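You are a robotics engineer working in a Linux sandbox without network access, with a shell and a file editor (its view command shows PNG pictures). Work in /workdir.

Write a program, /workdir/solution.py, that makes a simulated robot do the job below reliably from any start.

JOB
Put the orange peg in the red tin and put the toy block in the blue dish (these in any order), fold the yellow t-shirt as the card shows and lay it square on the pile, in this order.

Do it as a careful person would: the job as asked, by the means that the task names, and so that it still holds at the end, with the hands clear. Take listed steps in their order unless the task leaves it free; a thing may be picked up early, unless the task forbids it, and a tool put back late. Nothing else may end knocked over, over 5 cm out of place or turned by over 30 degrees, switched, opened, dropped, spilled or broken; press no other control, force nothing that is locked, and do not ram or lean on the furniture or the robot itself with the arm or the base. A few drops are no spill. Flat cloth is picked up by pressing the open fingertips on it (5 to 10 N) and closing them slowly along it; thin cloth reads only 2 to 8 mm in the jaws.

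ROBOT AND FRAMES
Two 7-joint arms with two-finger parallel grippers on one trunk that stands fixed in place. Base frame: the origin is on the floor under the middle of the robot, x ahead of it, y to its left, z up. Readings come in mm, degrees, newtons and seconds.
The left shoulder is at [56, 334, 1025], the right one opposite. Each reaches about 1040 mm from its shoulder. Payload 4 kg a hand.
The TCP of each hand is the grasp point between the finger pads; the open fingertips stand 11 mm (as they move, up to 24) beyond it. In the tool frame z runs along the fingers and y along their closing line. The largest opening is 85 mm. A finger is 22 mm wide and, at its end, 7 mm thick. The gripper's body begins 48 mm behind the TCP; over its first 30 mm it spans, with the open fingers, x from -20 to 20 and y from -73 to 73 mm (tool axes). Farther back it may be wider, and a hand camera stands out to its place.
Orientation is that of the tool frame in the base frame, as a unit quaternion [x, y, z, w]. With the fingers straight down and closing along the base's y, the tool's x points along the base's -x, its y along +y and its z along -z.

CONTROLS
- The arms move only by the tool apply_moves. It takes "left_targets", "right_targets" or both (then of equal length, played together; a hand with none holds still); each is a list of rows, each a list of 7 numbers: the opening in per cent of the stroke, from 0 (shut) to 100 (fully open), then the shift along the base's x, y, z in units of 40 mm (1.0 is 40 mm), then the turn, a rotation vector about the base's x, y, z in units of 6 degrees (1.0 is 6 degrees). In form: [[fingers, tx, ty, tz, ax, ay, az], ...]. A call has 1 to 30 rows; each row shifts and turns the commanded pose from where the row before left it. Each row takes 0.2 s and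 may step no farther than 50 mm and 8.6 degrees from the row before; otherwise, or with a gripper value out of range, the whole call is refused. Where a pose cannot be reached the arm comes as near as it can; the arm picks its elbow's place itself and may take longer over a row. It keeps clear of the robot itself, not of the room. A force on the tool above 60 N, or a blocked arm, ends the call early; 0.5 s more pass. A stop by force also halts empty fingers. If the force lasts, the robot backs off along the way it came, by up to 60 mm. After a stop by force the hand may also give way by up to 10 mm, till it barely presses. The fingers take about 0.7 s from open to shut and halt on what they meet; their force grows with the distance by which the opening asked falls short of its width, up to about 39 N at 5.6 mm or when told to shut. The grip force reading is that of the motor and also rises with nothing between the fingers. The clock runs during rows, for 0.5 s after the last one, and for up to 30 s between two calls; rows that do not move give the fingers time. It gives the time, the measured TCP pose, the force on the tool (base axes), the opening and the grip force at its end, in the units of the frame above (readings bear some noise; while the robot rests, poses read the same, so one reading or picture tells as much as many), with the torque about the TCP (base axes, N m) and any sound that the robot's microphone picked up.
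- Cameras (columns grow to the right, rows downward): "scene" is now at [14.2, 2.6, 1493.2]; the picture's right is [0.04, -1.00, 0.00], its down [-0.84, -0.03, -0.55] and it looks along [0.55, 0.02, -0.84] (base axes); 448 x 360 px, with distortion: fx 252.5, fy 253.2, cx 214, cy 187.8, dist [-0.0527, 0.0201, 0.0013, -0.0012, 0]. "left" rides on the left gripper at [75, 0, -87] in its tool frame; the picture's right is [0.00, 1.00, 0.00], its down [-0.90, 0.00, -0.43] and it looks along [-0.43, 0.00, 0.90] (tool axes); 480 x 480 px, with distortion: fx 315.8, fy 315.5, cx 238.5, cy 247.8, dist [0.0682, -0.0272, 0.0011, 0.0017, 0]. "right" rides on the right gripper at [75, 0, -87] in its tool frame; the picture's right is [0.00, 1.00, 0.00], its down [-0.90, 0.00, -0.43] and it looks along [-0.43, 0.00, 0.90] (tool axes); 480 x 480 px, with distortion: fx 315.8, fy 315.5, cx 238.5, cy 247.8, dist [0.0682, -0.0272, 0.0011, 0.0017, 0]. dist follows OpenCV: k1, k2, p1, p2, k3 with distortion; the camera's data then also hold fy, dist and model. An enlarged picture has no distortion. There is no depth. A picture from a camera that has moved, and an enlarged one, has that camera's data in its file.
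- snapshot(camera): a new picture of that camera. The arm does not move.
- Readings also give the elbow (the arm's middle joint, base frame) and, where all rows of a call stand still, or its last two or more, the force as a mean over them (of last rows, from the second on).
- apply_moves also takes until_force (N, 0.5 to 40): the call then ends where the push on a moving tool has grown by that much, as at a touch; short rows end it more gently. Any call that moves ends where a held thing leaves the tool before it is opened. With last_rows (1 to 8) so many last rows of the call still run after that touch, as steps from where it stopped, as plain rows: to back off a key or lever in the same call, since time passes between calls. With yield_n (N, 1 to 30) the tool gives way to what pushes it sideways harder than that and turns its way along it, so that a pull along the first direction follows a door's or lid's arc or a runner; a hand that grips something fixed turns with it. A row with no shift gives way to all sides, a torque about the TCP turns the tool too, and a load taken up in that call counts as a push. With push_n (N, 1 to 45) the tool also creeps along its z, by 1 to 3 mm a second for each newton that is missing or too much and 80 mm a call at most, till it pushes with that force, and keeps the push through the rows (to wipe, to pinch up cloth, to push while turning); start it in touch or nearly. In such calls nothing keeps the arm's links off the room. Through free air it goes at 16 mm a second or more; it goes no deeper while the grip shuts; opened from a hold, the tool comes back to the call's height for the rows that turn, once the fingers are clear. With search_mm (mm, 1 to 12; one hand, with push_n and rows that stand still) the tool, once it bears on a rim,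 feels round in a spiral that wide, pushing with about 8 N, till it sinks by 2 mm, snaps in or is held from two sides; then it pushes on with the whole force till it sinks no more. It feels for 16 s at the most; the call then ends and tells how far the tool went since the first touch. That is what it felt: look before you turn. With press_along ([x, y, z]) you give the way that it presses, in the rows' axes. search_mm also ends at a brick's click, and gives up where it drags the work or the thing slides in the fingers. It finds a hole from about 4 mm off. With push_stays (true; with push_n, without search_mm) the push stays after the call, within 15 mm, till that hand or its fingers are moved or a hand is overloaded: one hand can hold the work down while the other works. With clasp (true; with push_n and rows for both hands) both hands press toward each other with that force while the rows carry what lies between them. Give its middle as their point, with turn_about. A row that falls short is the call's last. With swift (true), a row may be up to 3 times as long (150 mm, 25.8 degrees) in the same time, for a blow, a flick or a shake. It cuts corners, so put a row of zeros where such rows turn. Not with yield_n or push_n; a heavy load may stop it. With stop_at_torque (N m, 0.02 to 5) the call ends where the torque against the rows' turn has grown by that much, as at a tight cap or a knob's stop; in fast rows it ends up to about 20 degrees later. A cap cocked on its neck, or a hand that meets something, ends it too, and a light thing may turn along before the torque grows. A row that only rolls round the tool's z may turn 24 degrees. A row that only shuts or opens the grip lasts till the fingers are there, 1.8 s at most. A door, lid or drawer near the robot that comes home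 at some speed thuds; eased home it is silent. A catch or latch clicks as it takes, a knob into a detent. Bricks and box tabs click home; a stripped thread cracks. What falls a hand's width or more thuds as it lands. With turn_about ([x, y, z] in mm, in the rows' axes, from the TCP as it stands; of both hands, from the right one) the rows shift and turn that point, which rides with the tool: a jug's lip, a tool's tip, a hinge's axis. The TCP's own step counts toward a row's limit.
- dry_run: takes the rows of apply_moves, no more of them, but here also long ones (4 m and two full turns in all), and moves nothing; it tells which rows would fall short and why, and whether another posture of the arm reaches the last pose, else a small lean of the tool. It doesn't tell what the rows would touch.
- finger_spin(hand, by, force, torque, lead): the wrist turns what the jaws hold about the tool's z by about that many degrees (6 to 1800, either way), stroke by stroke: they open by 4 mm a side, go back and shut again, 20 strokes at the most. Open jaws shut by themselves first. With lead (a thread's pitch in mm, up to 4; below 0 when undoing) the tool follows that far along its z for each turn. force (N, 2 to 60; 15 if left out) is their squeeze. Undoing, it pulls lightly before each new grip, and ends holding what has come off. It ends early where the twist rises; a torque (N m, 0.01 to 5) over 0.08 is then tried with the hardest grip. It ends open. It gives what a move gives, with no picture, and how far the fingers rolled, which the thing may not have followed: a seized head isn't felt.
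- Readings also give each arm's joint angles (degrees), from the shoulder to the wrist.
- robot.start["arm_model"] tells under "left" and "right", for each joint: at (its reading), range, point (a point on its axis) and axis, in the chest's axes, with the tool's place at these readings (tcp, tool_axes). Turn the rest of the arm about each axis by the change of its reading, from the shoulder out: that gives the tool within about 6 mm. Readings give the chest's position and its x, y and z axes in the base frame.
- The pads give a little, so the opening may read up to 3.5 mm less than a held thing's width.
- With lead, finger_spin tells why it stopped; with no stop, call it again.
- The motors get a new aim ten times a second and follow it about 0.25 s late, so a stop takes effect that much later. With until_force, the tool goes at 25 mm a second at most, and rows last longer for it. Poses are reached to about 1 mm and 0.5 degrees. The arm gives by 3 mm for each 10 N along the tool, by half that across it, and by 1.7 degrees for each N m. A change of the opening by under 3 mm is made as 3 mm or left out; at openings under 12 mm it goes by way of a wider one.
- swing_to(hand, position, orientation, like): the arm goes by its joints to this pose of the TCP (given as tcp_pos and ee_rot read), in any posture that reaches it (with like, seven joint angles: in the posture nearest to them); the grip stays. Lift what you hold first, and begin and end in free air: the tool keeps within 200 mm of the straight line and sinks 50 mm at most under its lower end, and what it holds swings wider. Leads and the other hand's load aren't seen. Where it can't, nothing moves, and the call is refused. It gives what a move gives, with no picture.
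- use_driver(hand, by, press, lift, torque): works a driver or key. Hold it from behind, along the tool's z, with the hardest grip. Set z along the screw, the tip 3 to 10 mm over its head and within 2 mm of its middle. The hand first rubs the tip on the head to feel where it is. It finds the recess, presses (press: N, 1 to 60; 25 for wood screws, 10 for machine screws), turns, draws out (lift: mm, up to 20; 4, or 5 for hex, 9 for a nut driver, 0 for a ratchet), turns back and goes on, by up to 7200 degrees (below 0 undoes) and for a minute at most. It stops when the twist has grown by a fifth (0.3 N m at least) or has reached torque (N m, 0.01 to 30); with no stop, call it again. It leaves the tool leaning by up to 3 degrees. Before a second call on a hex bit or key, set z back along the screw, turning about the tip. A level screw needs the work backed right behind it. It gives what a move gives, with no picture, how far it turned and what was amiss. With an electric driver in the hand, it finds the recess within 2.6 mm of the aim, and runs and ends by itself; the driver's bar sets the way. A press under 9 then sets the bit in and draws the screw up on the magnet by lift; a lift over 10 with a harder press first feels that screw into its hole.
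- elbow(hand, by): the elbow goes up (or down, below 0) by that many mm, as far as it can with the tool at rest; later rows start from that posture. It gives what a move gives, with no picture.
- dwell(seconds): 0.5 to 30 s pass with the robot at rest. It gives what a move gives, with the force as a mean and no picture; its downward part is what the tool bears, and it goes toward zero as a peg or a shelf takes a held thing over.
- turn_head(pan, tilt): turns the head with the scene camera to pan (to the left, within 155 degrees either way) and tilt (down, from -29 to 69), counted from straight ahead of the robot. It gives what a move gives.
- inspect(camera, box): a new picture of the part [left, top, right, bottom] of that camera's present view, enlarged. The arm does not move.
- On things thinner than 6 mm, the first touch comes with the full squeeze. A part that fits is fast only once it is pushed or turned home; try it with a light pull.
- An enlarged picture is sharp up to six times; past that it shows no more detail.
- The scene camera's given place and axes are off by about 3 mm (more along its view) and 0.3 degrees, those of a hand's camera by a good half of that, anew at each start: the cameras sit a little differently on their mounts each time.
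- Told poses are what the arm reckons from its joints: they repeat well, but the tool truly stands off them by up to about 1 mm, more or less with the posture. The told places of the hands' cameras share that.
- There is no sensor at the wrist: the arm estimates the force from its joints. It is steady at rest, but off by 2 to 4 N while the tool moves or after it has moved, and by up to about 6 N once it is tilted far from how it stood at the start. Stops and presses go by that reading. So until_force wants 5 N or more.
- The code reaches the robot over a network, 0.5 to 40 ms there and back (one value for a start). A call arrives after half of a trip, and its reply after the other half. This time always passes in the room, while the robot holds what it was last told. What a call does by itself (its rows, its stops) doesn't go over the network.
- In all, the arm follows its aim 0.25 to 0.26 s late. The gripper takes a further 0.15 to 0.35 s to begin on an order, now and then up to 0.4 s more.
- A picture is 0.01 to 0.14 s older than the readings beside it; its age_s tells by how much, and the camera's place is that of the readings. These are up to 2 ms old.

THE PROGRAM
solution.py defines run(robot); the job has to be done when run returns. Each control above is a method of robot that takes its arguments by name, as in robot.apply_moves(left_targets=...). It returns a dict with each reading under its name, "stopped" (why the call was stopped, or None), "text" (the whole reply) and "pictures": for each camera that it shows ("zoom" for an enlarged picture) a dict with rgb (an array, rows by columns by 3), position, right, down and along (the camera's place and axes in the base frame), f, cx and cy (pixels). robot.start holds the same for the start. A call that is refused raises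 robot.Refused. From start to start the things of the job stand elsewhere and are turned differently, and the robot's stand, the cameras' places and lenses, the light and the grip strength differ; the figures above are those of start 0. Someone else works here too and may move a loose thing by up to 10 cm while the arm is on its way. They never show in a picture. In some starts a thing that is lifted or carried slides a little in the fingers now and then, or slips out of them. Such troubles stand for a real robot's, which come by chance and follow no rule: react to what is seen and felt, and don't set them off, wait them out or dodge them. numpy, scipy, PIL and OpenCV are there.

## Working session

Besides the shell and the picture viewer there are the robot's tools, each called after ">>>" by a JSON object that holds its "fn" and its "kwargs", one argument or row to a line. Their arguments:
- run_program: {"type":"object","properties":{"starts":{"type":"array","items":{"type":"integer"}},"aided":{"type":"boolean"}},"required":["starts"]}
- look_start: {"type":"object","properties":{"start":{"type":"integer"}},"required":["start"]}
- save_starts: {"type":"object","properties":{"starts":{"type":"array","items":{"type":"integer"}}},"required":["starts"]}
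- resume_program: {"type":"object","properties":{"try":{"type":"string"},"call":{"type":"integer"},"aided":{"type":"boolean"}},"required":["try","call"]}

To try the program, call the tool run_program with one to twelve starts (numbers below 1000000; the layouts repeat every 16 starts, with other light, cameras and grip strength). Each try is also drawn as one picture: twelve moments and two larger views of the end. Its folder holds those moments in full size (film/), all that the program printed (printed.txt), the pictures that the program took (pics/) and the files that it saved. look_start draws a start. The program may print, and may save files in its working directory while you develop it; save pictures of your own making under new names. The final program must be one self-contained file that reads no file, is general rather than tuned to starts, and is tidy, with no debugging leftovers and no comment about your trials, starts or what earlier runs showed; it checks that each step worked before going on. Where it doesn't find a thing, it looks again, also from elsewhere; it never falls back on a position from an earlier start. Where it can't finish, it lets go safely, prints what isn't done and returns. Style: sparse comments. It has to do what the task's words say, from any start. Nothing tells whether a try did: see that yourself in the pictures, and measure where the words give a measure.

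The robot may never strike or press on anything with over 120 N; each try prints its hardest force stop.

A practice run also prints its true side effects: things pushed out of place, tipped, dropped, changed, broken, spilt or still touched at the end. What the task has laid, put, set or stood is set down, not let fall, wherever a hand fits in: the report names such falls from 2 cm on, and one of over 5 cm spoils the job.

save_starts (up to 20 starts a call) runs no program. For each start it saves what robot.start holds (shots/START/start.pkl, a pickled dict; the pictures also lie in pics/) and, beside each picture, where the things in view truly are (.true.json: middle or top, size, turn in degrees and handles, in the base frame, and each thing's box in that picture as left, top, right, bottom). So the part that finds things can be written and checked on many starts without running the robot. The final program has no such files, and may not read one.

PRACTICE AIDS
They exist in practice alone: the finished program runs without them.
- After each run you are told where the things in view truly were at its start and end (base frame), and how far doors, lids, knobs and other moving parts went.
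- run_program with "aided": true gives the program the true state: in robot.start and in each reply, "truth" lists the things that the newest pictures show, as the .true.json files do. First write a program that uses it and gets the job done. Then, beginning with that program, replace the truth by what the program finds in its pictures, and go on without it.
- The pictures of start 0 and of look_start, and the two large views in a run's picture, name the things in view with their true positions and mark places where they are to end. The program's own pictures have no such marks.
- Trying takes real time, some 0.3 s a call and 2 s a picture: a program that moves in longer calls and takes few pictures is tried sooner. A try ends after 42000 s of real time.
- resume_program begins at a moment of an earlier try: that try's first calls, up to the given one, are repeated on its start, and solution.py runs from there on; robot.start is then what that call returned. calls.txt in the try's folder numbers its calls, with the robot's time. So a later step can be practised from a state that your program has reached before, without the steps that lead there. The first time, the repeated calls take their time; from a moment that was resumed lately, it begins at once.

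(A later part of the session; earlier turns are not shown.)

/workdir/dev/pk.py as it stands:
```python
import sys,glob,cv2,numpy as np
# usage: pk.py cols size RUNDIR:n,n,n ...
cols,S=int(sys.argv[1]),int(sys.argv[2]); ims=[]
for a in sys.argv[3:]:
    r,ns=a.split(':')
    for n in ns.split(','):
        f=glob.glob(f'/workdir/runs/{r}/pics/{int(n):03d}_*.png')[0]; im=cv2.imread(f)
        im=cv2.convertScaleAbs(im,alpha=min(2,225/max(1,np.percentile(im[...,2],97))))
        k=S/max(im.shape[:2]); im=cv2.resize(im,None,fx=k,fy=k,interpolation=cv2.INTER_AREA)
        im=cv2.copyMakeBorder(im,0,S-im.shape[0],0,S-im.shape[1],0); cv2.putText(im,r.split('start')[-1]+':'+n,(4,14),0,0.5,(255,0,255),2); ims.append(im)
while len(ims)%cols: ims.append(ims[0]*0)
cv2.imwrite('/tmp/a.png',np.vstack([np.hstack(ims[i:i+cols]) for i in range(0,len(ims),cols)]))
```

View /tmp/d.png

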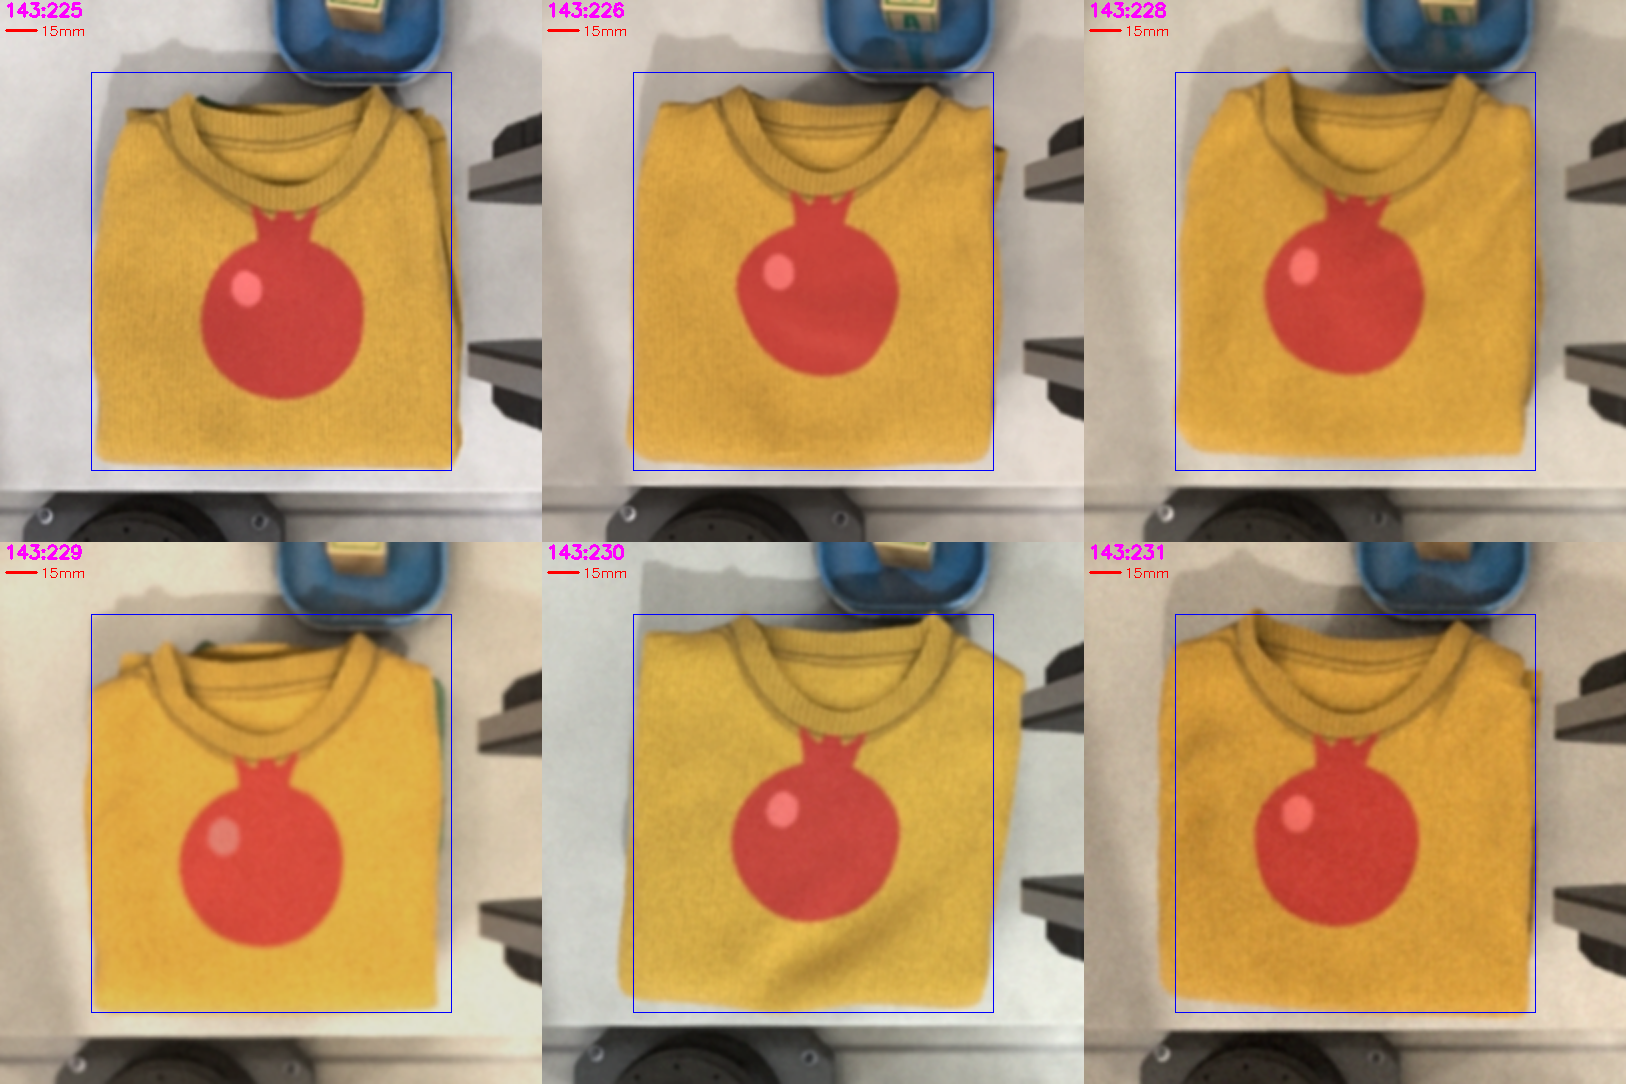

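View /tmp/b.png

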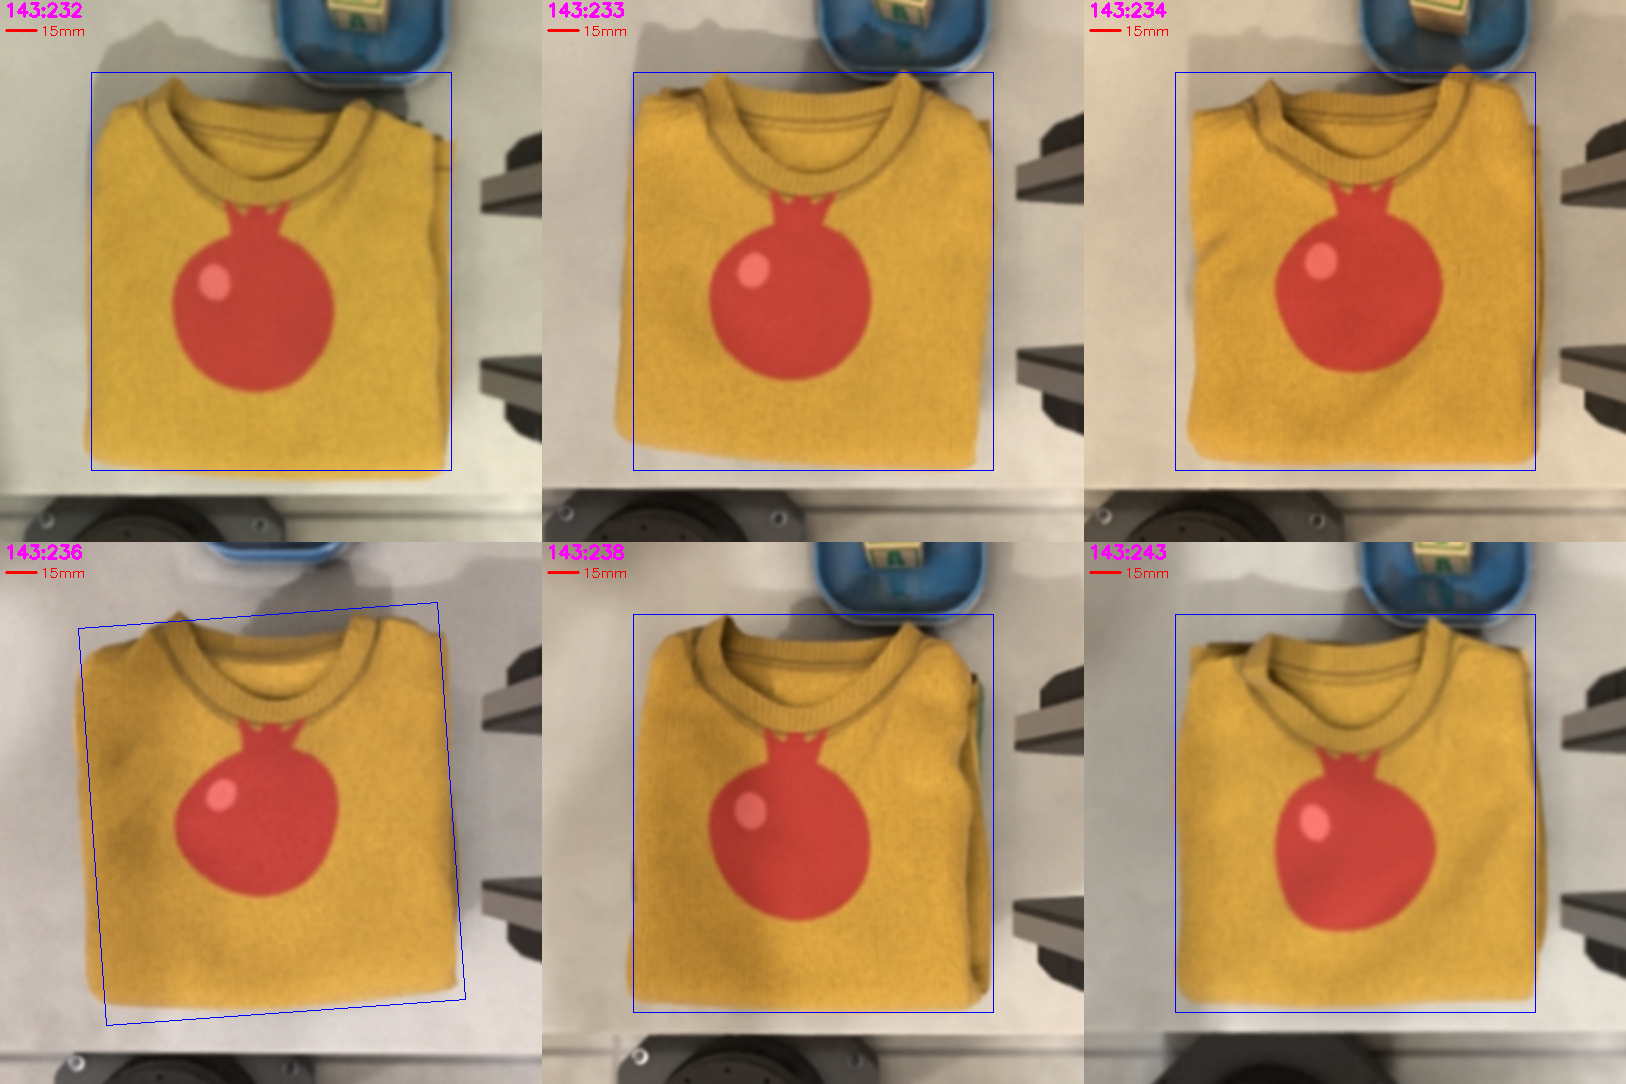

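```bash
cd /workdir && a=$(ls runs/143_start232/pics | grep png | sed -n '9,10p;15,16p' | cut -c1-3 | paste -sd,); b=$(ls runs/143_start234/pics | grep png | sed -n '18,19p;24,25p' | cut -c1-3 | paste -sd,); python3 dev/pk.py 4 300 143_start232:$a 143_start234:$b; for r in runs/143_*; do echo ${r#runs/143_} $(awk '$1+0>0{printf "%s",substr($4,1,2)=="ap"?"a":(substr($4,1,2)=="sw"?"w":" ")}' $r/calls.txt | tr -s ' ' | tr ' ' '\n' | awk '{printf "%d,",length}'); done; cmp solution.py runs/143_start243/solution.py && echo "solution.py is the tested file"
```

```text
start225 0,4,1,1,2,5,6,1,1,1,2,5,6,1,1,1,1,3,5,6,3,9,3,10,3,9,3,10,5,5,1,9,6,1,1,1,9,2,1,3,1,1,1,1,4,8,1,
start226 0,4,1,1,2,5,6,1,1,1,2,5,6,1,1,1,1,3,5,6,3,9,3,10,3,9,3,10,5,5,1,9,6,1,1,1,9,2,1,3,1,1,1,1,4,8,1,
start228 0,4,1,1,2,5,6,1,1,1,2,5,6,1,1,1,1,3,5,6,3,9,3,10,3,9,3,10,5,5,1,9,6,1,1,1,9,2,1,1,1,3,1,4,8,1,
start229 0,4,1,1,2,5,6,1,1,1,2,5,6,1,1,1,1,3,5,6,3,9,3,10,3,9,3,10,5,5,1,9,6,1,1,1,9,2,1,3,1,1,1,1,4,8,1,
start230 0,4,1,1,2,5,6,1,1,1,2,5,6,1,1,1,1,3,5,6,3,9,3,10,3,9,3,10,5,5,5,1,9,6,1,1,1,9,2,1,3,1,1,1,1,4,8,1,
start231 0,4,1,1,2,5,6,1,1,1,2,5,6,1,1,1,1,3,5,6,3,9,3,10,3,9,3,10,5,5,1,9,6,1,1,1,9,2,1,1,3,1,1,1,1,4,8,1,
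start232 0,4,1,1,2,6,1,1,2,5,6,1,1,1,2,5,6,1,1,1,1,3,5,6,3,9,3,10,3,9,3,10,5,5,1,9,6,1,1,1,9,2,1,1,3,1,1,1,1,4,8,1,
start233 0,4,1,1,2,5,6,1,1,1,2,5,6,1,1,1,1,3,5,6,3,9,3,10,3,9,3,10,5,5,1,9,6,1,1,1,9,2,1,1,3,1,1,1,1,4,8,1,
start234 0,4,1,1,2,5,6,1,1,1,2,5,1,1,2,5,6,1,1,1,1,3,5,6,3,9,3,10,3,9,3,10,5,5,1,9,6,1,1,1,9,2,1,3,1,1,1,1,4,8,1,
start236 0,4,1,1,2,5,6,1,1,1,2,5,6,1,1,1,1,3,5,6,3,9,3,10,3,9,3,10,5,5,1,9,6,1,1,1,9,2,1,3,1,1,1,1,4,8,1,
start238 0,4,1,1,2,5,6,1,1,1,2,5,6,1,1,1,1,3,5,6,3,9,3,10,3,9,3,10,5,5,1,9,6,1,1,1,9,2,1,3,1,1,1,1,6,8,1,
start243 0,4,1,1,2,5,6,1,1,1,2,5,6,1,1,1,1,3,5,6,3,9,3,10,3,9,3,10,5,5,1,9,6,1,1,1,9,2,1,1,3,1,1,1,1,4,8,1,
solution.py is the tested file
```

View /tmp/a.png

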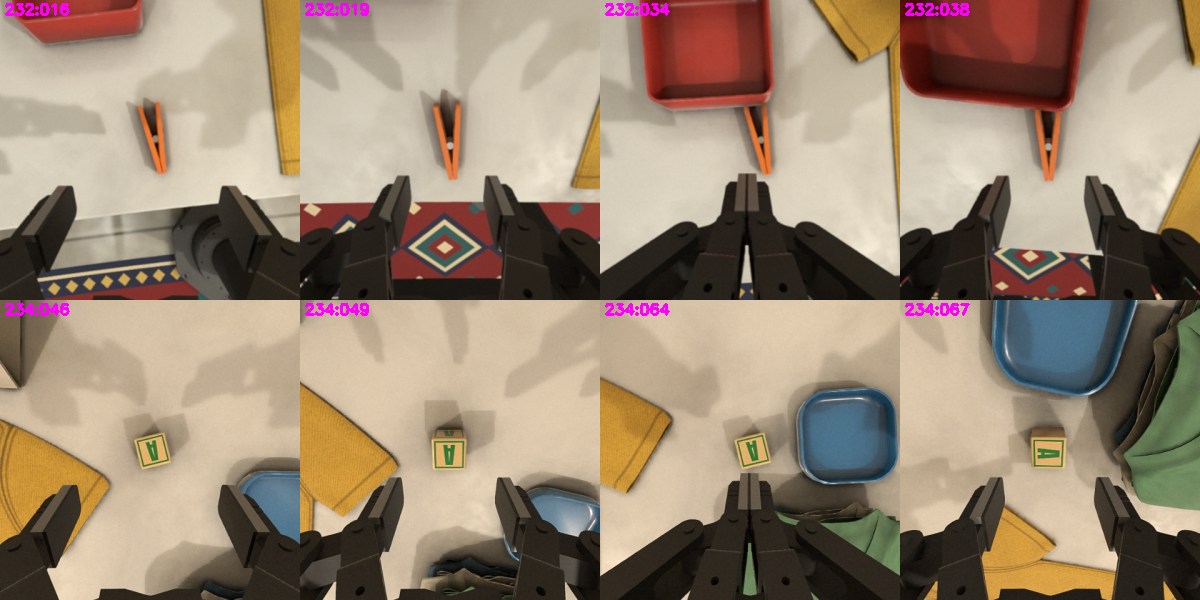

